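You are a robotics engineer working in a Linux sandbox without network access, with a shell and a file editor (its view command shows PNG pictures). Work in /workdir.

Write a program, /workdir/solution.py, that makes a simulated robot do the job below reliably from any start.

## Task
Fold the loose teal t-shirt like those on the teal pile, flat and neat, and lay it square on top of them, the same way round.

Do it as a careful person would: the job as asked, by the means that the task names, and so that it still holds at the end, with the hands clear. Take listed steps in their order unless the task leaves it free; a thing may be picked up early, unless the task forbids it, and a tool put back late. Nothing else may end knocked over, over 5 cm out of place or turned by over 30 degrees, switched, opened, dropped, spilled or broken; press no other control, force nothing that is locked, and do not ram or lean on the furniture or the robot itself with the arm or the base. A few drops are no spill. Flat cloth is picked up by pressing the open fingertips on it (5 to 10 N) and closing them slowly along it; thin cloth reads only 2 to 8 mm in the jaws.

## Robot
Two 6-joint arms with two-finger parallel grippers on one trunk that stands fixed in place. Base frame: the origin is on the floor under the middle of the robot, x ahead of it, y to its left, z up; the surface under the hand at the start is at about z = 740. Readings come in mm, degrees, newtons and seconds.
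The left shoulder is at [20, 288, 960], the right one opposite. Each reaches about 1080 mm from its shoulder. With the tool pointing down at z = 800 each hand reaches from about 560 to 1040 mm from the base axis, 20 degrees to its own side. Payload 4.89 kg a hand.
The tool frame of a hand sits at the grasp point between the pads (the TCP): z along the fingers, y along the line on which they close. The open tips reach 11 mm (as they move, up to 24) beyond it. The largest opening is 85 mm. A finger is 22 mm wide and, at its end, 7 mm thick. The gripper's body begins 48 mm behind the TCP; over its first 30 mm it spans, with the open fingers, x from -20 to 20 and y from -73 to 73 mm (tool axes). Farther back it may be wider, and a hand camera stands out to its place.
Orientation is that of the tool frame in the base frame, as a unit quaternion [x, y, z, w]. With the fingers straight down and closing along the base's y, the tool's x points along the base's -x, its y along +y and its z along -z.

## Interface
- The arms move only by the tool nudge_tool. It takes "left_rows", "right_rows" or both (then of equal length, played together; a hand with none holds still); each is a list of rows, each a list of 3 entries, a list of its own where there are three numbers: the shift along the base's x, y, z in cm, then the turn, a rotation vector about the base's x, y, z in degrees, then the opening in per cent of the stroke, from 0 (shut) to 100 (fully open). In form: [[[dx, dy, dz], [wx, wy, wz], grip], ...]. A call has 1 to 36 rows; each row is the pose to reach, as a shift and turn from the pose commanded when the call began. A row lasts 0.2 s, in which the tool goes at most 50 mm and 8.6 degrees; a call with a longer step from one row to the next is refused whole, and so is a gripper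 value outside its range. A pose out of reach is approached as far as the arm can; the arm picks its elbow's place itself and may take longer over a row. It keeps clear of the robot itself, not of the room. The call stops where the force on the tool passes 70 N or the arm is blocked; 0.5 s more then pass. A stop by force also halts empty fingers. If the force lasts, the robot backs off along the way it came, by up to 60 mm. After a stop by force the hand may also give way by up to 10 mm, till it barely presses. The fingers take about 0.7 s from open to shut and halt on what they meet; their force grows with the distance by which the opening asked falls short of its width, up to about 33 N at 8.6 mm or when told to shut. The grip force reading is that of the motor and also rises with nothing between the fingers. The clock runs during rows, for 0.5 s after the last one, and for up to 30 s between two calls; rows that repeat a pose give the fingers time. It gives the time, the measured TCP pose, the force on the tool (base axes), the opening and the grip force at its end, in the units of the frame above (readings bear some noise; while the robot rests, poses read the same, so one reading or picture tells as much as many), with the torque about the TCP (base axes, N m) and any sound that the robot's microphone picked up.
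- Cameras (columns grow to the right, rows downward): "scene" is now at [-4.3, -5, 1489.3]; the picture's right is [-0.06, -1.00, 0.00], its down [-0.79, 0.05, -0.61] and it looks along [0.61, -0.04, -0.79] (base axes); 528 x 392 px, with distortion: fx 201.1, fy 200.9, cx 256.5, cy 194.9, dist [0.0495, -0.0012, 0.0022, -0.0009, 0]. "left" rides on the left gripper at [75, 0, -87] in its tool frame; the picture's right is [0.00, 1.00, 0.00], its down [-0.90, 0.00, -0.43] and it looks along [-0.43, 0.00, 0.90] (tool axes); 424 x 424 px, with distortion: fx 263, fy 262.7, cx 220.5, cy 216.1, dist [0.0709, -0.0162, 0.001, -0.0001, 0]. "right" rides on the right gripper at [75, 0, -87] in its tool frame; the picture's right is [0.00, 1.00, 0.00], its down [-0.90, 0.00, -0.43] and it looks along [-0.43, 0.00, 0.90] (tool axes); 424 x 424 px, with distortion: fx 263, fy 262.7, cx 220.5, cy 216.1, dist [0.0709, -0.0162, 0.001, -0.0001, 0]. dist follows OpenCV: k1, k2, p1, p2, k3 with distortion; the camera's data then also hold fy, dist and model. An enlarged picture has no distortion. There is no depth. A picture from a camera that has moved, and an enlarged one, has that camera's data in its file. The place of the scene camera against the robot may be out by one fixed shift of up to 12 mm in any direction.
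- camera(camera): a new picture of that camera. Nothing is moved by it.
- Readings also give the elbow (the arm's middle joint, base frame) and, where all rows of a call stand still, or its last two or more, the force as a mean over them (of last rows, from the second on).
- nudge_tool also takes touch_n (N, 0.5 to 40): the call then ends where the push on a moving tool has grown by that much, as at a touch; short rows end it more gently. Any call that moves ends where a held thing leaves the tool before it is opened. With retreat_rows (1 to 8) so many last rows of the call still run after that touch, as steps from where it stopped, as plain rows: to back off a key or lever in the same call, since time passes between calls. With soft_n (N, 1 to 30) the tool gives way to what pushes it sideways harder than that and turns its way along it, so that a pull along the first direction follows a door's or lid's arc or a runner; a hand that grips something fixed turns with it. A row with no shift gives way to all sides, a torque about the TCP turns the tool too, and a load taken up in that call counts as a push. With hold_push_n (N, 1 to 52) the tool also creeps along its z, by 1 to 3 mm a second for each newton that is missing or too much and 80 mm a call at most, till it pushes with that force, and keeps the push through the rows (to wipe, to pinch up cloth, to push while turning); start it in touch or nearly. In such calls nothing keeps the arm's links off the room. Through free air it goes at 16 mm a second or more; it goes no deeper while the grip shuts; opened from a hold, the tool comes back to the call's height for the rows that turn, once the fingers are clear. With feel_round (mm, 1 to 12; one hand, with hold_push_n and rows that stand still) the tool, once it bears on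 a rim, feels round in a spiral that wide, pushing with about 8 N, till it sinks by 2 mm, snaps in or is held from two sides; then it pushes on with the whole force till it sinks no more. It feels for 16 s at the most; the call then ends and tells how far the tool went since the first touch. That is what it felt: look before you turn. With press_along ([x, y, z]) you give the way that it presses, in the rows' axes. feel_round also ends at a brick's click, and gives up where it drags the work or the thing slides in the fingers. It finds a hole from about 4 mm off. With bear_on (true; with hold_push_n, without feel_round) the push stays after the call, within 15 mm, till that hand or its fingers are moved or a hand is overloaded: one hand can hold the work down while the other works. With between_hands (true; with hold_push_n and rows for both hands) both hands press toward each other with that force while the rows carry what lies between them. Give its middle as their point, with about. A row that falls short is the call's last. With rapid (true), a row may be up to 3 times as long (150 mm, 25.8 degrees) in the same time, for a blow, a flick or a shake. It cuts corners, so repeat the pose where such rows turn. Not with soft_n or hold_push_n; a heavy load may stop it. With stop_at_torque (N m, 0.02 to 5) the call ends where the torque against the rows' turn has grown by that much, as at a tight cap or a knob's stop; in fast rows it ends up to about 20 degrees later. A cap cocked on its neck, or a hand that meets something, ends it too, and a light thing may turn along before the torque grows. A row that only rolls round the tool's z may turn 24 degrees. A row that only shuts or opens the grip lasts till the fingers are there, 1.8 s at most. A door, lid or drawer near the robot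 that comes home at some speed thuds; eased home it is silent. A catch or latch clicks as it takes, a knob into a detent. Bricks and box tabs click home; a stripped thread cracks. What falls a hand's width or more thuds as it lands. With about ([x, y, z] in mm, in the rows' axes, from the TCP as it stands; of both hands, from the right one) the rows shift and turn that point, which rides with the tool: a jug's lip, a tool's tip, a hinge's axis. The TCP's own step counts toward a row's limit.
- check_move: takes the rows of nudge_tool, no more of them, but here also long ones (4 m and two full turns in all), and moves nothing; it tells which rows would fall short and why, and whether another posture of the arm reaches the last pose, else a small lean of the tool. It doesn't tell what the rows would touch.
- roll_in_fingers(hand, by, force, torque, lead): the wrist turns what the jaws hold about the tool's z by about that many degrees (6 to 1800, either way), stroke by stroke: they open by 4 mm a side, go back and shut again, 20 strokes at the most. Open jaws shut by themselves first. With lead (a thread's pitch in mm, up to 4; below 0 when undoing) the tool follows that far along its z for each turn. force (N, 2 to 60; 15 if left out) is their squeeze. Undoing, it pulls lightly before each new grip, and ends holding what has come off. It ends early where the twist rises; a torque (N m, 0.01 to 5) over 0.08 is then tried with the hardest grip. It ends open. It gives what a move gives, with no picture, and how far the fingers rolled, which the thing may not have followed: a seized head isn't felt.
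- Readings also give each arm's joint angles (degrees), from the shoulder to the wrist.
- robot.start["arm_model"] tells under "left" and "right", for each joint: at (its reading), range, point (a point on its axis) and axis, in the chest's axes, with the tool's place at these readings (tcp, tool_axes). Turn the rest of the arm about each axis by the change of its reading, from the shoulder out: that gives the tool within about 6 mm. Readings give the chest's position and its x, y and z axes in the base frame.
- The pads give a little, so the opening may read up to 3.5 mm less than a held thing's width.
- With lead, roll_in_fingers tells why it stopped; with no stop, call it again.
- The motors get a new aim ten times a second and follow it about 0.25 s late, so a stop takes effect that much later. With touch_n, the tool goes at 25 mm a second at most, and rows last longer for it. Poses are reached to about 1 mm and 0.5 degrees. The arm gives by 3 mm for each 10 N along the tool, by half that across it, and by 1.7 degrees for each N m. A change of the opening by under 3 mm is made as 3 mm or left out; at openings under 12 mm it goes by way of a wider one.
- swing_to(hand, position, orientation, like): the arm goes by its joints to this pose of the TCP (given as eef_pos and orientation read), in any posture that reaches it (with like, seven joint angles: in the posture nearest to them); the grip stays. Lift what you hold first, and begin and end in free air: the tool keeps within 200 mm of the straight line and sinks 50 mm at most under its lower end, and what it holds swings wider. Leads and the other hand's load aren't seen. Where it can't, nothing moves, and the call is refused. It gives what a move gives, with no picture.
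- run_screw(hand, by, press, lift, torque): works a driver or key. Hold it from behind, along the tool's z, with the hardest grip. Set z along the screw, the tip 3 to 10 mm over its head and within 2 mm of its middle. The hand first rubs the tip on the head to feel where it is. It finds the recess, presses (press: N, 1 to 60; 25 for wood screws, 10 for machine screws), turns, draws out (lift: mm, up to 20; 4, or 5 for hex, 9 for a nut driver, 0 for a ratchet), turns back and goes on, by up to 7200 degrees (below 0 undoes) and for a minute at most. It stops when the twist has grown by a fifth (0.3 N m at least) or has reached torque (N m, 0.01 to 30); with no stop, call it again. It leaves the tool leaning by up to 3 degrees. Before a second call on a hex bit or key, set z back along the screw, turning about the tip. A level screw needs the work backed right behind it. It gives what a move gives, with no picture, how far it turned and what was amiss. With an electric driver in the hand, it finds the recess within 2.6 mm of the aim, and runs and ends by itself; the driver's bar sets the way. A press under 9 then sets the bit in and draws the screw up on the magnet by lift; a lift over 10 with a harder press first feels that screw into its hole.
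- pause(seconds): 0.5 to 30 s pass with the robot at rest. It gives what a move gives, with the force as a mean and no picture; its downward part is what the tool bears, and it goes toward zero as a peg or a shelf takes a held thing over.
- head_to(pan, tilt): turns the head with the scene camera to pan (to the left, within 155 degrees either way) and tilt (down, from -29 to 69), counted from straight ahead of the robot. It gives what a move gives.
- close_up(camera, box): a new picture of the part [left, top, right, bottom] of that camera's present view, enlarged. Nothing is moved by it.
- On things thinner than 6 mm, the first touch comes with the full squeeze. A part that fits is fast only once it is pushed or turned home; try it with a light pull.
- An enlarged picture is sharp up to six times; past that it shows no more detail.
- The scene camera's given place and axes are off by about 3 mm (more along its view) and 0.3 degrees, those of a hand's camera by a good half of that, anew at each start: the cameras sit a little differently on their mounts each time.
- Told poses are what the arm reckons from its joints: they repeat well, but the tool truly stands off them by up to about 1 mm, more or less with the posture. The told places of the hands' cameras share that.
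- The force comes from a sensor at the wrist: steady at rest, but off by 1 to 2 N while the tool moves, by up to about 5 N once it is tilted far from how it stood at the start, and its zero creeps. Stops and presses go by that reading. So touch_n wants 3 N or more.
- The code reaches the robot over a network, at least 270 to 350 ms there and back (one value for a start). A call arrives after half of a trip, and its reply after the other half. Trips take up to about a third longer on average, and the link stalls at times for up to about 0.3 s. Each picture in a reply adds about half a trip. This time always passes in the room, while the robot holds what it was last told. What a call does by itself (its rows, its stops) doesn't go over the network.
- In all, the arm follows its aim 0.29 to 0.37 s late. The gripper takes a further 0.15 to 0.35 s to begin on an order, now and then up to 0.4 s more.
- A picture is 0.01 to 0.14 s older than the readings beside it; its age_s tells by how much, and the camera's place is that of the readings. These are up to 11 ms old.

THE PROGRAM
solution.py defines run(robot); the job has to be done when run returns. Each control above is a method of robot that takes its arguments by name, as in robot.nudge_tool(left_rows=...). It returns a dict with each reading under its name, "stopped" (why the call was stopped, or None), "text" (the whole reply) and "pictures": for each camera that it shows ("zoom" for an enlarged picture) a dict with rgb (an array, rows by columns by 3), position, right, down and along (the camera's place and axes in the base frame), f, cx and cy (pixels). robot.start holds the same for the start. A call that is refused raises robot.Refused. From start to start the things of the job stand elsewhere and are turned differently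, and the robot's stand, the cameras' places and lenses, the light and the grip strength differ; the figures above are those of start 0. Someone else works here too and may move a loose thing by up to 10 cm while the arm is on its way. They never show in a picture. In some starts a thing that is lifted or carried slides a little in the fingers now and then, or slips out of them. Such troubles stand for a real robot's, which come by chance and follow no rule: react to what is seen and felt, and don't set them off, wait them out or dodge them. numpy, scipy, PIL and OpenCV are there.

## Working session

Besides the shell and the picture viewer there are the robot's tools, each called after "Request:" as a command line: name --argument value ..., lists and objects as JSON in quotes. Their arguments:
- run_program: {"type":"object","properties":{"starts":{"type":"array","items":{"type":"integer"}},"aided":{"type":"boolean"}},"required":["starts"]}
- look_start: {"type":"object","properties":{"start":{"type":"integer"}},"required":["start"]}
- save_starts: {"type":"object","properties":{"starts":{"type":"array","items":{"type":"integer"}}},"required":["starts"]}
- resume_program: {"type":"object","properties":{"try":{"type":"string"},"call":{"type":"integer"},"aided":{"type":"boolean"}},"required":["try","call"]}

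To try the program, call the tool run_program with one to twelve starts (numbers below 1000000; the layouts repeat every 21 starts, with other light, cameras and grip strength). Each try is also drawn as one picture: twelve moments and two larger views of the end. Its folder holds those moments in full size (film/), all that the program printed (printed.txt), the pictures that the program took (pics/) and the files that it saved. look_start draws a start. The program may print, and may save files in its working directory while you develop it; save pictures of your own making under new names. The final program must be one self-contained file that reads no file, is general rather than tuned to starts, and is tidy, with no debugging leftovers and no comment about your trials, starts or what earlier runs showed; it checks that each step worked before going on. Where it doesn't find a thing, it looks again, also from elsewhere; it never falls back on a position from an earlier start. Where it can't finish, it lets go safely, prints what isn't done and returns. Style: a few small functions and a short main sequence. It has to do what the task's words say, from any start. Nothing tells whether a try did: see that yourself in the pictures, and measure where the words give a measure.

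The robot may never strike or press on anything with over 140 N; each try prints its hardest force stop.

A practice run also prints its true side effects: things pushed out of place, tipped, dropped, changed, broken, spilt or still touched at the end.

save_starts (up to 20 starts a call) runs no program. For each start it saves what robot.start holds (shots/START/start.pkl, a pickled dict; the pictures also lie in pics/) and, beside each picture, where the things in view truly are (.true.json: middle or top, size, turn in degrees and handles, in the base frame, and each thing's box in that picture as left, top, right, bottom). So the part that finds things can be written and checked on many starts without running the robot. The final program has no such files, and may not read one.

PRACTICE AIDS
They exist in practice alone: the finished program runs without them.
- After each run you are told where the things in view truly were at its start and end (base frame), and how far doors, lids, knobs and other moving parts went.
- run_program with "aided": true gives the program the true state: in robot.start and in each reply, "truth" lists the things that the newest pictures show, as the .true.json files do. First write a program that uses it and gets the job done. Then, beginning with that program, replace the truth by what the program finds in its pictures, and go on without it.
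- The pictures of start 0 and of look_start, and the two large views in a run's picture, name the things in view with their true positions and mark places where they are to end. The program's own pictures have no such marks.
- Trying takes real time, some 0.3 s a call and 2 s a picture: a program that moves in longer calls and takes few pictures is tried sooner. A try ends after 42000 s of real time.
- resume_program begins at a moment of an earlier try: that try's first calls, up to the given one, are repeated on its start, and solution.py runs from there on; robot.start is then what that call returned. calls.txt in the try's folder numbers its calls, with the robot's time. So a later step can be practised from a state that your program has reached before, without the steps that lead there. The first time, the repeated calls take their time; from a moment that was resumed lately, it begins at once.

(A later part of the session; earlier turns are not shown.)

```bash
cd /workdir/dev && sed -n 860,1316p core.py
```

```text
    """Lift the shirt by a shoulder and the hem and let it come to rest."""
    rig.move({hand: rig.shifted(hand, (0, -8 * side, 1020 - rig.poses[hand][2])) for hand, side in SIDE.items()}, poses, rest=3)
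    trace("hanging", hands_apart(rig), shoot=["scene"], rig=rig, truth=True)


def lay_away(rig, hem_hand):
    """Spread the shirt, held by a shoulder and the hem corner, away from the robot; gives its frame."""
    side, held = SIDE[hem_hand], CORNER_HOLD - SHOULDER_HOLD
    hands_at = partial(side_poses, rig, hem_hand, np.linalg.norm(held) + 14)
    start = max(front_line(rig.table), 400)
    hang_by_side(rig, hands_at(start, HANG + 12))
    rig.move(hands_at(start, HANG - 80), hands_at(min(start + 440, rig.table.far - 60), 45), speed=200)
    frame = Frame(rig.poses[OTHER[hem_hand]][:2], side * (90 + bearing(held)))
    return frame.moved(-SHOULDER_HOLD * [1, -side])


def take_hem(rig, hem_hand, frame):
    """Move the hand from the hem corner to the line on which that side is to be folded; tell whether it holds there."""
    far = -SIDE[hem_hand]
    crease = np.interp(OUTLINE[:, 0], *np.c_[SHOULDER_HOLD, CORNER_HOLD]) + 6
    outline = np.c_[OUTLINE[:, 0], far * np.minimum(OUTLINE[:, 1], crease)]
    first = [let_go(rig, [hem_hand])]
    for attempt in range(3):
        plan = shirt_plan(rig, look(rig, {hem_hand: frame.world([LENGTH - 200, -50 * far])}, first=first), 5)
        frame, first = plan.fit(outline, frame), []
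        misfit = plan.misfit(frame.world(outline), 20)
        trace("spread", frame, misfit, plan=plan, outline=frame.world(outline), truth=True)
        if misfit > 400:
            break
        across = far * HEM_HOLD[1]
        place = frame.world([ends_of_line(plan, frame, across)[1] - 19 - 4 * attempt, across])
        trace("hem", frame.local(place), [sides_at(plan, frame, a).round() for a in (400, 500, 600, 660)])
        if pinch(rig, plan_pinch(rig, {hem_hand: place}, yaw=frame.angle, opening=48)):
            return True
    return False


def lay_out(rig, hem_hand):
    """Lay the shirt, held at both ends of a fold line, toward the robot with that side folded on top; gives its frame."""
    side, front = SIDE[hem_hand], front_line(rig.table)
    span = np.linalg.norm(grip_point(rig.poses["left"]) - grip_point(rig.poses["right"]))
    hands_at = partial(side_poses, rig, hem_hand, span + 12)
    hang_by_side(rig, hands_at(min(front + HANG - 12, 1020, rig.table.far - 50), HANG))
    rig.move(raised(rig.poses, -25), hands_at(front + 20, 45, 25), hands_at(front, 34, 25), speed=200)
    frame = Frame(np.array([front + FOLD - 25, free_middle(rig) - side * LENGTH / 2]), side * (90 - bearing(HEM_HOLD - SHOULDER_HOLD)))
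    trace("laid", frame, span, rig=rig, truth=True)
    return frame


# ---------------------------------------------------------------- folding

def look_at_shirt(rig, frame):
    """Let the shirt go and look at both its ends."""
    ends = sorted((frame.world([along, 0]) + [25, 0] for along in (140, LENGTH - 140)), key=lambda p: -p[1])
    return shirt_plan(rig, look(rig, dict(zip(SIDE, ends)), first=[let_go(rig, SIDE)]), 5)


def pinch_places(rig, places, least=EMPTY, **wishes):
    """Pinch a place with each hand, pressing harder if they catch too little; tell whether both hold cloth."""
    poses = plan_pinch(rig, places, **wishes)
    return pinch(rig, poses, least=least) or pinch(rig, poses, press=10)


def ends_of_line(plan, frame, across):
    """Where the cloth begins and ends along a line of a frame."""
    along, aside = frame.local(plan.places(plan.cloth)).T
    along = along[abs(aside - across) < 6]
    if not len(along):
        raise Trouble("the shirt does not lie as expected")
    return np.array([along.min(), along.max()])


def sides_at(plan, frame, along):
    """Where the cloth begins and ends across a frame."""
    return ends_of_line(plan, Frame(frame.origin, frame.angle + 90), -along)


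def by_side(places):
    """Two places, each given to the hand on its side."""
    return dict(zip(SIDE, sorted(places, key=lambda place: -place[1])))


def lay_again(rig, plan, frame):
    """Lift the shirt by both ends of its far fold line and lay it out on its other face; gives its frame."""
    far = np.sign(frame.axes[1, 0])
    top, bottom = far * SHOULDER_HOLD[1], far * HEM_HOLD[1]
    points = (ends_of_line(plan, frame, top)[0] + 15, top), (ends_of_line(plan, frame, bottom)[1] - 19, bottom)
    if pinch_places(rig, by_side(frame.world(points)), yaw=frame.angle, opening=48):
        return lay_out(rig, "left" if far < 0 else "right")
    return frame


def turn_over(rig, line, arch, short, drop, height, drag=0, stretch=0):
    """Carry the pinched cloth over a fold line, whose frame points to the hands; on a slip, lay it back and tell so.

    The hands rise by a share (arch) of their distance from the line, stop short of their mirror image and drop to a
    height over the table. First they drag the whole shirt toward them and stretch the cloth between them, if asked.
    """
    starts, pulled, peaks, ends = dict(rig.poses), {}, {}, {}
    grips = {hand: line.local(grip_point(start)[:2]) for hand, start in starts.items()}
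    apart = {hand: np.sign(grips[hand] - grips[OTHER[hand]])[1] * stretch / 2 for hand in SIDE}
    landings = {hand: line.world([short + drag - out, across + apart[hand]]) for hand, (out, across) in grips.items()}
    for hand in sorted(SIDE, key=lambda h: -np.linalg.norm(landings[h] - shoulder(h)[:2])):
        pull, out = pose([drag, apart[hand]] @ line.axes, 0), grips[hand][0]
        start, wanted = starts[hand] + pull, pose(landings[hand], TABLE_Z + height, 30 * unit(line.angle), starts[hand][5])
        ends[hand] = rig.fitted(hand, wanted, ends.get(OTHER[hand]), GRIP_DEPTH)
        pulled[hand] = start - 0.2 * pull
        peaks[hand] = start + (ends[hand] - start) * out / (2 * out - short) + pose((0, 0), arch * out)
    try:
        rig.move(raised(starts, 12), raised(pulled, 20 + drag / 2), peaks, raised(ends, drop), ends, speed=170)
    except Slip:
        rig.holding.clear()
        halfway = {hand: (starts[hand] + rig.poses[hand]) / 2 for hand in SIDE}
        rig.move(raised(halfway, np.linalg.norm((halfway["left"] - starts["left"])[:2]) / 2), raised(starts, 6), speed=170)
        return False
    trace("flap", shoot=["scene"], rig=rig, truth=True)
    return True


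def half_width(along):
    """How far the side folds lie from the middle line: less at the shoulders, which spread when the shirt is carried."""
    return FOLD + 0.03 * (along - CROSS_FOLD)


def fit_sides(plan, frame, both):
    """The frame of a shirt that has its near side, or both sides, folded in, and the area (cm2) amiss."""
    far, fold = np.sign(frame.axes[1, 0]), half_width(OUTLINE[:, 0])
    outline = np.c_[OUTLINE[:, 0], far * np.clip(OUTLINE[:, 1], -fold, fold if both else None)]
    edge = plan.edge()
    frame = plan.fit(outline, frame, edge=edge if both else edge[far * frame.local(edge)[:, 1] > -90])
    misfit = plan.misfit(frame.world(outline), 20)
    trace("both sides" if both else "one side", frame, misfit, plan=plan, outline=frame.world(outline), truth=True)
    return frame, misfit


def fold_far_side(rig, plan, frame):
    """Fold the far side in, making up for most of what the near fold is off."""
    far = np.sign(frame.axes[1, 0])
    edge = frame.local(plan.edge()) * [1, far]
    cuff, corner = edge[(edge @ unit(92)).argmax()], edge[(edge @ unit(45)).argmax()]
    places = by_side(frame.world(np.array([cuff + [0, -24], corner + [-14, -16]]) * [1, far]))
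    alongs = np.linspace(100, LENGTH - 60, 8)
    lacking = half_width(alongs) + [(far * sides_at(plan, frame, along)).min() for along in alongs]
    slope, across = np.polyfit(alongs, half_width(alongs) + np.clip(0.8 * lacking, -12, 12) + 2, 1)
    trace("near edge", lacking.round(), across, np.degrees(slope))
    line = Frame(frame.world([0, far * across]), frame.angle + far * (90 + np.degrees(slope)))
    if pinch_places(rig, places, yaw=frame.angle, opening=40, slack=90, over=line):
        turn_over(rig, line, arch=0.55, short=14, drop=15, height=25)


def fold_in_half(rig, plan, frame):
    """Carry the strip's right end over to the left; gives the fold's frame, pointing to the open end, or None."""
    # The bend takes up some of the upper half, so that half is made the longer for it.
    collar_right = frame.axes[0, 1] > 0
    line = Frame(frame.world([CROSS_FOLD + (22 if collar_right else -22), 0]), frame.angle + 180 * collar_right)
    trace("strip", np.array([sides_at(plan, frame, a) for a in range(80, 700, 100)]).T.round().tolist())
    end = np.mean([ends_of_line(plan, line, across)[1] for across in (-105, 105)]) - 22
    corners = line.world([[end, across] for across in sides_at(plan, line, end - 30) + [30, -30]])
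    places = min((dict(zip(SIDE, order)) for order in (corners, corners[::-1])),
                 key=lambda places: max(np.linalg.norm(p - way * line.axes[0] - shoulder(hand)[:2])
                                        for hand, p in places.items() for way in (0, 2 * end - 100)))
    drag = max(0, line.origin[1] + end - min(rig.table.left + 50, 550))
    trace("half", line, end, drag)
    held = pinch_places(rig, places, 2.5, yaw=line.angle + 90, opening=54, surface=TABLE_Z + 4, slack=90,
                        toe=-6 * line.axes[0], over=line)
    if held and turn_over(rig, line, arch=0.8, short=75, drop=30, height=32, drag=drag, stretch=10):
        return Frame(line.world([drag, 0]), line.angle + 180)
    return None


def fold_up(rig, frame):
    """Look at the laid-out shirt and make the fold that is due, till it is a packet.

    Gives the last fold's frame and the bearing in which the print will face when the packet hangs by that fold.
    """
    for _ in range(7):
        plan = look_at_shirt(rig, frame)
        strip, amiss = fit_sides(plan, frame, both=True)
        if amiss < 35:
            frame, fold = strip, fold_in_half(rig, plan, strip)
            if fold:
                return fold, wrap(frame.angle)
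            continue
        frame, amiss = fit_sides(plan, frame, both=False)
        face_up = area((plan.spots("orange", 0.42) | plan.spots("cream")) & plan.cloth) > 4
        if amiss > (120 if face_up else 50):
            break
        if face_up:
            frame = lay_again(rig, plan, frame)
        else:
            fold_far_side(rig, plan, frame)
    raise Trouble("the shirt would not lie flat")


# ---------------------------------------------------------------- stacking

def pile_in_sight(rig, sight):
    """The pile's frame, told by its outline or, once the shirt lies on it, by that shirt's print; or None."""
    if not rig.pile_under_shirt:
        return find_pile(Plan([sight], rig.table, PILE_Z), rig.pile)
    shirt = print_near(Plan([sight], rig.table, STACK_Z), rig.pile, 160)
    trace("under", shirt, shirt and shirt.moved(*rig.pile_under_shirt))
    return shirt and shirt.moved(*rig.pile_under_shirt)


def look_at_pile(rig, first):
    """Look for the pile near where it should be and note its place; tell whether it was seen."""
    for shift in ([-20, 0], [-80, 50], [40, 50]):
        rig.move(*first, {**parked("left"), "right": viewpoint("right", rig.pile.origin + shift)})
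        seen, first = pile_in_sight(rig, rig.picture("right")), []
        if seen:
            rig.pile = seen
            return True
    return False


def push_path(table, pile, axis, shift):
    """The right hand's poses for sliding the pile along one of its axes with the open fingers, or None."""
    way = pile.angle + 90 * axis + 180 * (shift < 0)
    face, travel = pile.origin - unit(way) * PILE_SIZE[axis] / 2, abs(shift)
    for gap, tilt, yaw in product((34, 18), range(8, -41, -4), sorted((wrap(way), wrap(way + 180)), key=abs)):
        size = 11 * abs(unit(tilt)).sum()
        stops = (-gap, 120), (-gap, 50), (-gap, 5), (travel, 5), (travel - 30, 5), (travel - 30, 120)
        path = np.array([pose(face + unit(way) * (along - size), TABLE_Z + size + height, tilt * unit(way), yaw, STROKE)
                         for along, height in stops])
        if allowed("right", path, table).all():
            return [{"right": p} for p in path]
    return None


def slide_pile(rig, goal, axes):
    """Slide the pile to a goal, along one of its axes at a time, looking at it after each push."""
    for axis in axes + axes:
        pile = Frame(rig.pile.origin, goal.angle)
        shift = pile.local(goal.origin)[axis]
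        path = abs(shift) > 20 and push_path(rig.table, pile, axis, shift)
        if path:
            trace("push", axis, shift)
            rig.move({**path[0], **parked("left")}, path[1])
            rig.feel(path[2], 12)
            beside = rig.poses["right"][2] < path[2]["right"][2] + 12
            if beside:
                rig.move(path[3], speed=110)
                rig.pile = pile.moved(shift * np.eye(2)[axis])
            look_at_pile(rig, path[4:] if beside else path[:1])
    if distance(rig.pile, goal) > 35:
        raise Trouble("the pile could not be slid into place")


def fold_holds(rig, frame, z, span, tilts=None, twists=None):
    """Poses that hold the fold with its middle at a frame's origin and the print facing along the frame."""
    poses = {}
    for hand, side in SIDE.items():
        xy = frame.world([0, side * span / 2])
        heading = bearing(xy - shoulder(hand)[:2]) + 12 * side
        yaw = np.clip(frame.angle + (twists[hand] if twists else -90 * side), heading - 160, heading + 160)
        lean = -side * (tilts[hand] if tilts else 0) * frame.axes[1]
        poses[hand] = rig.fitted(hand, pose(xy, z, lean, yaw), poses.get(OTHER[hand]), GRIP_DEPTH)
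    return poses


def laying_frames(pile, offset=(0, 0), swing=0):
    """Where the fold is held as the collar touches the pile, and where it is let go."""
    return pile.moved([190, swing - offset[1] / 2 - 7]), pile.moved([HOLD_DEPTH - 163 - min(offset[0], 10) / 2, 0])


def can_lay(rig, pile, span, spare):
    """Whether both hands, a span apart, reach the whole pile with some length to spare."""
    further = Frame(pile.origin + [0.75 * spare, -spare], pile.angle)
    try:
        for frame, z in zip(laying_frames(further), (CARRY_Z, RELEASE_Z)):
            fold_holds(rig, frame, z, span)
    except Trouble:
        return False
    return True


def working_place(rig, fold):
    """The nearest place at which both hands reach the whole pile and from which it can be slid back.

    The pile may overhang the table's front edge a little and keeps a gap from the packet; tighter if nothing else is left.
    """
    shifts = sorted(product((0, *range(30, 331, 15)), (0, *range(30, 421, 15))), key=lambda s: sum(s) + 70 * np.count_nonzero(s))
    for (overhang, gap), (nearer, left) in product(((30, 45), (60, 35), (100, 25)), shifts):
        corner, goal = rig.pile.moved([0, left]), rig.pile.moved([-nearer, left])
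        outline = goal.world(FOLDED)
        pushes = [(rig.pile, 1, left), (corner, 0, -nearer), (goal, 0, nearer), (corner, 1, -left)]
        if (outline[:, 0].min() > rig.table.near - overhang and (not left or fold.local(outline)[:, 0].max() < -gap)
                and can_lay(rig, goal, WIDE_HOLD, 20) and all(push_path(rig.table, *push) for push in pushes if push[2])):
            return goal
    raise Trouble("the pile is out of both hands' reach")


def bring_pile_near(rig, fold):
    """Let the packet go, note where the pile belongs and, if need be, slide it into both hands' reach."""
    if not look_at_pile(rig, [let_go(rig, SIDE)]):
        raise Trouble("the pile is not in sight")
    rig.home = rig.home or rig.pile
    slide_pile(rig, working_place(rig, fold), (1, 0))


def return_pile(rig):
    if rig.home:
        slide_pile(rig, rig.home, (0, 1))


def look_at_packet(rig, fold):
    """Look at the folded shirt and make sure that it is neat; gives what is seen and the fold's frame."""
    plan = shirt_plan(rig, look(rig, {"left": fold.world([100, 0])}, 1150, [parked("right")]), 10)
    outline, edge = box(0, 320, 2 * FOLD + 16), plan.edge()
    fold = plan.fit(outline, fold, (60, 40, 25))
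    fold = plan.fit(outline, fold, (25, 15, 10, 8), edge[fold.local(edge)[:, 0] < 220])
    trace("packet", fold, plan.misfit(fold.world(outline), 45), plan=plan, outline=fold.world(outline), truth=True)
    if plan.misfit(fold.world(outline), 45) > 40:
        raise Trouble("the shirt did not fold neatly")
    trace("extent", np.array([ends_of_line(plan, fold, a) for a in (-72, 0, 72)]).T.round().tolist(),
          np.array([sides_at(plan, fold, a) for a in (30, 130, 230)]).T.round().tolist())
    return plan, fold


def inward_tilts(poses, frame):
    """How far each tool that holds the fold leans toward its middle."""
    return {hand: -side * poses[hand][3:5] @ frame.axes[1] for hand, side in SIDE.items()}


def take_packet(rig, fold, facing):
    """Pinch the packet's fold, leaning the tools as they will lean over the pile; gives how far its print is off."""
    # A narrow hold keeps the side flaps shut while the packet hangs, but asks more reach of the left arm.
    span = NARROW_HOLD if can_lay(rig, rig.pile, NARROW_HOLD, 6) else WIDE_HOLD
    trace("hold", span)
    needed = inward_tilts(fold_holds(rig, laying_frames(rig.pile)[0], CARRY_Z, span), rig.pile)
    tilts = {hand: np.clip(tilt, 0, 36) for hand, tilt in needed.items()}
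    yaws = {hand: facing - 90 * side for hand, side in SIDE.items()}
    for _ in range(2):
        plan, fold = look_at_packet(rig, fold)
        middle = np.mean([sides_at(plan, fold, along) for along in (40, 80)])
        places = [fold.world([ends_of_line(plan, fold, across)[0] + HOLD_DEPTH, across])
                  for across in (middle - span / 2, middle + span / 2)]
        places.sort(key=lambda place: -place @ unit(facing + 90))
        if pinch_places(rig, dict(zip(SIDE, places)), 3.0, yaw=yaws, tilt=tilts, opening=2 * HOLD_DEPTH + 24,
                        surface=TABLE_Z + 7, slack=20, flips=(0,), toe=6 * fold.axes[0]):
            due = fold.moved([188, middle])
            seen = print_near(Plan(plan.sights, rig.table, TABLE_Z + 30), due, 45) or due
            trace("print", due.local(seen.origin), wrap(seen.angle - due.angle))
            return due.local(seen.origin)
    raise Trouble("the folded shirt could not be pinched")


def pile_has_moved(rig):
    """Look past the hanging shirt at the pile's print and note it if someone has moved the pile."""
    seen = print_near(Plan([rig.picture("right")], rig.table, PILE_Z), rig.pile, 130)
    trace("over", seen and (rig.pile.local(seen.origin), wrap(seen.angle - rig.pile.angle)), shoot=["scene"], rig=rig, truth=True)
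    if not seen or distance(seen, rig.pile) < 25:
        return False
    rig.home = Frame(rig.home.origin + seen.origin - rig.pile.origin, seen.angle)
    rig.pile = seen
    return True


def lay_on_pile(rig, facing, offset):
    """Lift the shirt by its pinched fold, bring it over the pile's collar end and lay it down toward the robot."""
    points = np.array([grip_point(rig.poses[hand])[:2] for hand in SIDE])
    start, span = Frame(points.mean(0), facing), np.linalg.norm(points[0] - points[1]) + 3
    tilts, twists = inward_tilts(rig.poses, start), {hand: rig.poses[hand][5] - facing for hand in SIDE}

    def between(first, last, share, z):
        frame = Frame(*(a + (b - a) * share for a, b in zip(first, last)))
        return fold_holds(rig, frame, z, span, tilts, twists)

    # Where the left tool has to lean further than it did as it pinched, the hanging shirt swings to the right.
    further = inward_tilts(between(*laying_frames(rig.pile), 0, CARRY_Z), rig.pile)["left"] - tilts["left"]
    swing = 0.6 * np.clip(further, 0, 26)
    trace("swing", further, tilts)
    top, end = laying_frames(rig.pile, offset, swing)
    rig.carried = True
    rig.move(raised(rig.poses, 30), *[between(start, top, share, CARRY_Z) for share in np.linspace(0, 1, 6)], speed=190, rest=3)
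    if pile_has_moved(rig):
        top, end = laying_frames(rig.pile, offset, swing)
        rig.move(between(top, end, 0, CARRY_Z), speed=120, rest=3)
    descent = (0, CARRY_Z - 35), (0.5, (CARRY_Z + RELEASE_Z) / 2 - 12), (1, RELEASE_Z)
    rig.move(*[between(top, end, share, z) for share, z in descent], speed=160)
    trace("down", truth=True)


def check_stack(rig):
    """Let the shirt go and make sure that it lies smooth and square on the pile, print up, with nothing sticking out."""
    pile = rig.pile
    sights = look(rig, {"right": pile.origin - [20, 0]}, first=[let_go(rig, SIDE), parked("left")])
    top, rim = Plan(sights, rig.table, STACK_Z), Plan(sights, rig.table, PILE_Z + 4)
    shirt, cloth = print_near(top, pile, 45), pile.local(rim.places(largest(rim.cloth)))
    trace("stacked", [(pile.local(p.origin), wrap(p.angle - pile.angle)) for p in find_prints(top)], cloth.min(0), cloth.max(0),
          shirt and print_width(top, shirt), plan=rim, outline=pile.world(FOLDED), truth=True, shoot=["scene"], rig=rig)
    rig.pile_under_shirt = shirt and Frame(shirt.local(pile.origin), pile.angle - shirt.angle)
    if not shirt or abs(wrap(shirt.angle - pile.angle)) > 12:
        raise Trouble("the shirt does not lie square on the pile")
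    if (abs(cloth) > PILE_SIZE / 2 + 22).any() or (np.ptp(cloth, axis=0) > PILE_SIZE + 25).any():
        raise Trouble("the shirt sticks out over the pile")
    if print_width(top, shirt) < PRINT_WIDTH - 18:
        raise Trouble("the shirt has a pleat")


# ---------------------------------------------------------------- the job

def put_down(rig):
    """Lower what the hands hold onto the free part of the table, let it go and draw the hands back."""
    held, rig.holding = rig.holding, set()
    if held:
        x, y = front_line(rig.table) + 250, min(free_middle(rig), rig.table.left - 170)
        over = {hand: pose((x, y + 130 * SIDE[hand] * (len(held) - 1)), 1200) for hand in held}
        with suppress(Trouble, rig.robot.Refused):
            rig.move(lifted(rig, SIDE, 1000), {**parked(*SIDE), **over}, raised(over, -380))
    rig.move(let_go(rig, SIDE, STROKE))
    rig.move(lifted(rig, SIDE, 950), parked(*SIDE))


def open_out(rig):
    """Pick the shirt up and lay it out, going on from one hand whenever the other loses it; gives its frame."""
    pick_up(rig)
    for _ in range(4):
        if len(rig.holding) == 1:
            with suppress(Slip):
                hem_hand, depth = hold_diagonally(rig, *rig.holding)
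                if take_shoulder(rig, hem_hand, depth) and take_hem(rig, hem_hand, lay_away(rig, hem_hand)):
                    return lay_out(rig, hem_hand)
    raise Trouble("the shirt could not be spread out")


def fold_and_stack(rig):
    fold, facing = fold_up(rig, open_out(rig))
    bring_pile_near(rig, fold)
    lay_on_pile(rig, facing, take_packet(rig, fold, facing))
    check_stack(rig)


def succeeds(step, rig):
    try:
        step(rig)
    except (Trouble, rig.robot.Refused) as trouble:
        trace("TROUBLE", trouble)
        print("Trouble:", trouble)
        return False
    return True


def run(robot):
    rig = Rig(robot)
    for _ in range(ATTEMPTS):
        stacked = succeeds(fold_and_stack, rig)
        if not stacked:
            succeeds(put_down, rig)
        returned = succeeds(return_pile, rig)
        if stacked or rig.readings["clock"] > PATIENCE:
            break
    if not stacked:
        print("Not done: the shirt does not lie neatly folded on the pile.")
    if not returned:
        print("Not done: the pile is not back in its place.")
```

```bash
cd /workdir && ls runs | tail -15; cat runs/026_start350/printed.txt; sed -n 1,140p runs/026_start350/calls.txt | cut -c1-220; cat dev/e12.py dev/edit.py dev/m.sh dev/mc.py
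```

```text
023_start334
024_start334
025_start334
026_start336
026_start337
026_start338
026_start340
026_start341
026_start343
026_start345
026_start348
026_start349
026_start350
026_start353
026_start356
Trouble: a move was cut short (out of reach)
Trouble: the shirt sticks out over the pile
Trouble: the shirt did not open out
Trouble: the pile is out of both hands' reach
Not done: the shirt does not lie neatly folded on the pile.
1 2.7 s nudge_tool
2 3.1 s camera
3 3.6 s camera
4 5.5 s head_to
5 8.2 s nudge_tool
6 8.6 s camera
7 11.4 s nudge_tool
8 13.5 s nudge_tool
9 20.8 s nudge_tool
10 21.2 s camera
11 21.7 s camera
12 23.4 s nudge_tool
13 23.7 s camera
14 25.9 s nudge_tool
15 29.8 s nudge_tool
16 33.8 s nudge_tool
17 36.5 s nudge_tool
18 36.8 s camera
19 41.7 s nudge_tool
20 43.8 s nudge_tool
21 48.4 s nudge_tool
22 48.7 s camera
23 52.9 s nudge_tool
24 59.0 s nudge_tool
25 64.1 s nudge_tool
26 69.8 s nudge_tool
27 71.5 s nudge_tool
28 76.1 s nudge_tool
29 76.4 s camera
30 80.5 s nudge_tool
31 83.7 s nudge_tool
32 88.2 s nudge_tool
33 93.1 s nudge_tool
34 94.8 s nudge_tool
35 99.4 s nudge_tool
36 99.7 s camera
37 100.2 s camera
38 105.5 s nudge_tool
39 111.6 s nudge_tool
40 116.3 s nudge_tool
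41 118.0 s nudge_tool
42 122.4 s nudge_tool
43 122.7 s camera
44 123.2 s camera
45 127.8 s nudge_tool
46 131.0 s nudge_tool
47 138.7 s nudge_tool
48 140.8 s nudge_tool
49 147.0 s nudge_tool
50 147.3 s camera
51 153.9 s nudge_tool
52 156.6 s nudge_tool
53 161.1 s nudge_tool
54 165.9 s nudge_tool
55 166.2 s camera
56 170.4 s nudge_tool
57 173.3 s nudge_tool
58 177.2 s nudge_tool
59 181.3 s nudge_tool
60 182.5 s nudge_tool
61 183.8 s nudge_tool
62 185.7 s nudge_tool
63 189.0 s nudge_tool
64 191.9 s nudge_tool
65 195.9 s nudge_tool
66 199.4 s nudge_tool
67 199.7 s camera
68 203.7 s nudge_tool
69 206.6 s nudge_tool
70 211.2 s nudge_tool
71 215.3 s nudge_tool
72 215.7 s camera
73 220.0 s nudge_tool
74 220.4 s camera
75 220.9 s camera
76 222.5 s head_to
77 226.2 s nudge_tool
78 226.6 s camera
79 229.3 s nudge_tool
80 235.5 s nudge_tool
81 242.8 s nudge_tool
82 243.1 s camera
83 243.7 s camera
84 247.2 s nudge_tool
85 247.6 s camera
86 248.1 s camera
87 250.1 s nudge_tool
88 250.5 s camera
89 252.6 s nudge_tool
90 256.1 s nudge_tool
91 261.5 s nudge_tool
92 263.6 s nudge_tool
93 267.6 s nudge_tool
94 272.7 s nudge_tool
95 273.0 s camera
96 273.6 s camera
97 275.1 s nudge_tool
98 275.5 s camera
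99 277.6 s nudge_tool
100 283.6 s nudge_tool
101 288.9 s nudge_tool
102 291.7 s nudge_tool
103 292.0 s camera
104 297.6 s nudge_tool
105 299.7 s nudge_tool
106 303.4 s nudge_tool
107 303.8 s camera
108 307.1 s nudge_tool
109 313.2 s nudge_tool
110 318.4 s nudge_tool
111 324.1 s nudge_tool
112 325.6 s nudge_tool
113 330.1 s nudge_tool
114 330.5 s camera
115 334.4 s nudge_tool
116 338.4 s nudge_tool
117 342.9 s nudge_tool
118 347.8 s nudge_tool
119 349.6 s nudge_tool
120 354.1 s nudge_tool
121 354.4 s camera
122 354.9 s camera
123 359.6 s nudge_tool
124 365.7 s nudge_tool
125 370.4 s nudge_tool
126 372.2 s nudge_tool
127 376.5 s nudge_tool
128 376.9 s camera
129 377.6 s camera
130 382.2 s nudge_tool
131 386.7 s nudge_tool
132 394.1 s nudge_tool
133 395.8 s nudge_tool
134 402.0 s nudge_tool
135 402.3 s camera
136 410.3 s nudge_tool
137 413.0 s nudge_tool
138 417.5 s nudge_tool
139 422.2 s nudge_tool
140 422.6 s camera
s=open('core.py').read()
def sub(a,b):
    global s
    assert s.count(a)==1,(a,s.count(a)); s=s.replace(a,b)
sub("HOLD_SPAN, HOLD_DEPTH = 126.0, 20.0","NARROW_HOLD, WIDE_HOLD, HOLD_DEPTH = 126.0, 146.0, 20.0")
sub("def fold_holds(rig, frame, z, span=HOLD_SPAN, tilts=None, twists=None):","def fold_holds(rig, frame, z, span, tilts=None, twists=None):")
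sub('''def can_lay(rig, pile):
    try:
        for frame, z in zip(laying_frames(pile), (CARRY_Z, RELEASE_Z)):
            fold_holds(rig, frame, z)
''','''def can_lay(rig, pile, span, spare):
    """Whether both hands, a span apart, reach the whole pile with some length to spare."""
    further = Frame(pile.origin + [0.75 * spare, -spare], pile.angle)
    try:
        for frame, z in zip(laying_frames(further), (CARRY_Z, RELEASE_Z)):
            fold_holds(rig, frame, z, span)
''')
sub('''                and can_lay(rig, Frame(goal.origin + [15, -20], goal.angle))
                and all(push_path''','''                and can_lay(rig, goal, WIDE_HOLD, 20) and all(push_path''')
sub('''    needed = inward_tilts(fold_holds(rig, laying_frames(rig.pile)[0], CARRY_Z), rig.pile)
''','''    # A narrow hold keeps the side flaps shut while the packet hangs, but asks more reach of the left arm.
    span = NARROW_HOLD if can_lay(rig, rig.pile, NARROW_HOLD, 6) else WIDE_HOLD
    trace("hold", span)
    needed = inward_tilts(fold_holds(rig, laying_frames(rig.pile)[0], CARRY_Z, span), rig.pile)
''')
sub("(middle - HOLD_SPAN / 2, middle + HOLD_SPAN / 2)","(middle - span / 2, middle + span / 2)")
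open('core.py','w').write(s)
import re
class Src:
    def __init__(s,p='/workdir/dev/core.py'): s.p=p; s.s=open(p).read()
    def func(s,name,new):
        m=re.search(r'^def %s\(.*?(?=^(def |class |# ---|[A-Z_]+ = )|\Z)'%name,s.s,re.S|re.M)
        s.s=s.s[:m.start()]+(new.strip('\n')+'\n\n\n' if new.strip() else '')+s.s[m.end():]
    def method(s,name,new):
        m=re.search(r'^    def %s\(.*?\n(?=\n    def |\n    @|\n\n\S)'%name,s.s,re.S|re.M)
        s.s=s.s[:m.start()]+new.strip('\n')+'\n'+s.s[m.end():]
    def sub(s,a,b,n=1):
        assert s.s.count(a)==n,(s.s.count(a),a); s.s=s.s.replace(a,b)
    def save(s): open(s.p,'w').write(s.s.rstrip('\n')+'\n')
(python mock.py 0 1 2 3 4 5 6 7 8 9 > /tmp/m1.txt 2>&1 &  python mock.py 10 11 12 13 14 15 16 17 18 19 > /tmp/m2.txt 2>&1; wait); cat /tmp/m1.txt /tmp/m2.txt
"""mc.py seed0 n mode: planning failures over jittered layouts"""
import sys,io,contextlib,collections,mock
from mock import *
seed0,n,mode=int(sys.argv[1]),int(sys.argv[2]),sys.argv[3]
lay0=core.lay_out; away0=core.lay_away
for seed in range(seed0,seed0+n):
    r=np.random.default_rng(seed); s=seed%20; face=int(r.random()<.25); m=Mock(s,face); m.hem=('left','right')[int(r.random()<.25)]
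    J={'same':(8,8,2),'near':(35,45,8),'mix':(35,45,8)}[mode]
    dx,dy=r.uniform(-1,1,2)*J[0]; t=m.table; m.table=Table(t.near+dx,t.far+dx,t.right+dy,t.left+dy)
    m.pile=Frame(m.pile.origin+[dx,dy]+r.uniform(-1,1,2)*J[1],m.pile.angle+r.uniform(-1,1)*J[2])
    if mode=='mix':
        k=r.integers(20); m.pile=Frame(pile_of(k).origin-[table_of(k).near,table_of(k).right]+[m.table.near,m.table.right],pile_of(k).angle)
    m.centre=m.centre+[dx,dy]; m.h1=m.h1+[dx,dy]
    shift=max(0,m.pile.origin[1]+300-m.centre[1]); m.centre=m.centre+[0,shift]; m.h1=m.h1+[0,shift]
    core.find_table=lambda sight:m.table
    def lay(rig,hand):
        f=lay0(rig,hand); return Frame(f.origin+r.uniform(-1,1,2)*[22,14],f.angle+r.uniform(-3,3))
    core.lay_out=lay; core.ATTEMPTS=1
    os.makedirs(f'/tmp/mc/{seed}',exist_ok=True); spy=devrun.hook(m,f'/tmp/mc/{seed}',quiet=True)
    tr=core.trace; core.trace=lambda *w,plan=None,shoot=(),tr=tr,**k:tr(*w,**k)
    where=[]
    def succeeds(step,rig):
        try: step(rig)
        except Trouble as e:
            import traceback; where.append([f.name for f in traceback.extract_tb(e.__traceback__)][2:]); print('Trouble',e); return False
        return True
    core.succeeds=succeeds
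    buf=io.StringIO()
    with contextlib.redirect_stdout(buf): devrun.guarded(spy,core.run)
    o=buf.getvalue()
    if 'Trouble' in o or 'FAILED' in o or m.gap[0]<8:
        print(seed,'L',s,face,m.hem,'table',round(m.table.near),round(m.table.left),'pile',m.pile.origin.round(),round(m.pile.angle),m.gap,where[:1],o[o.find('Trouble'):].split('\n')[0] if 'Trouble' in o else o,flush=True)
print('done',mode,seed0,n)
```

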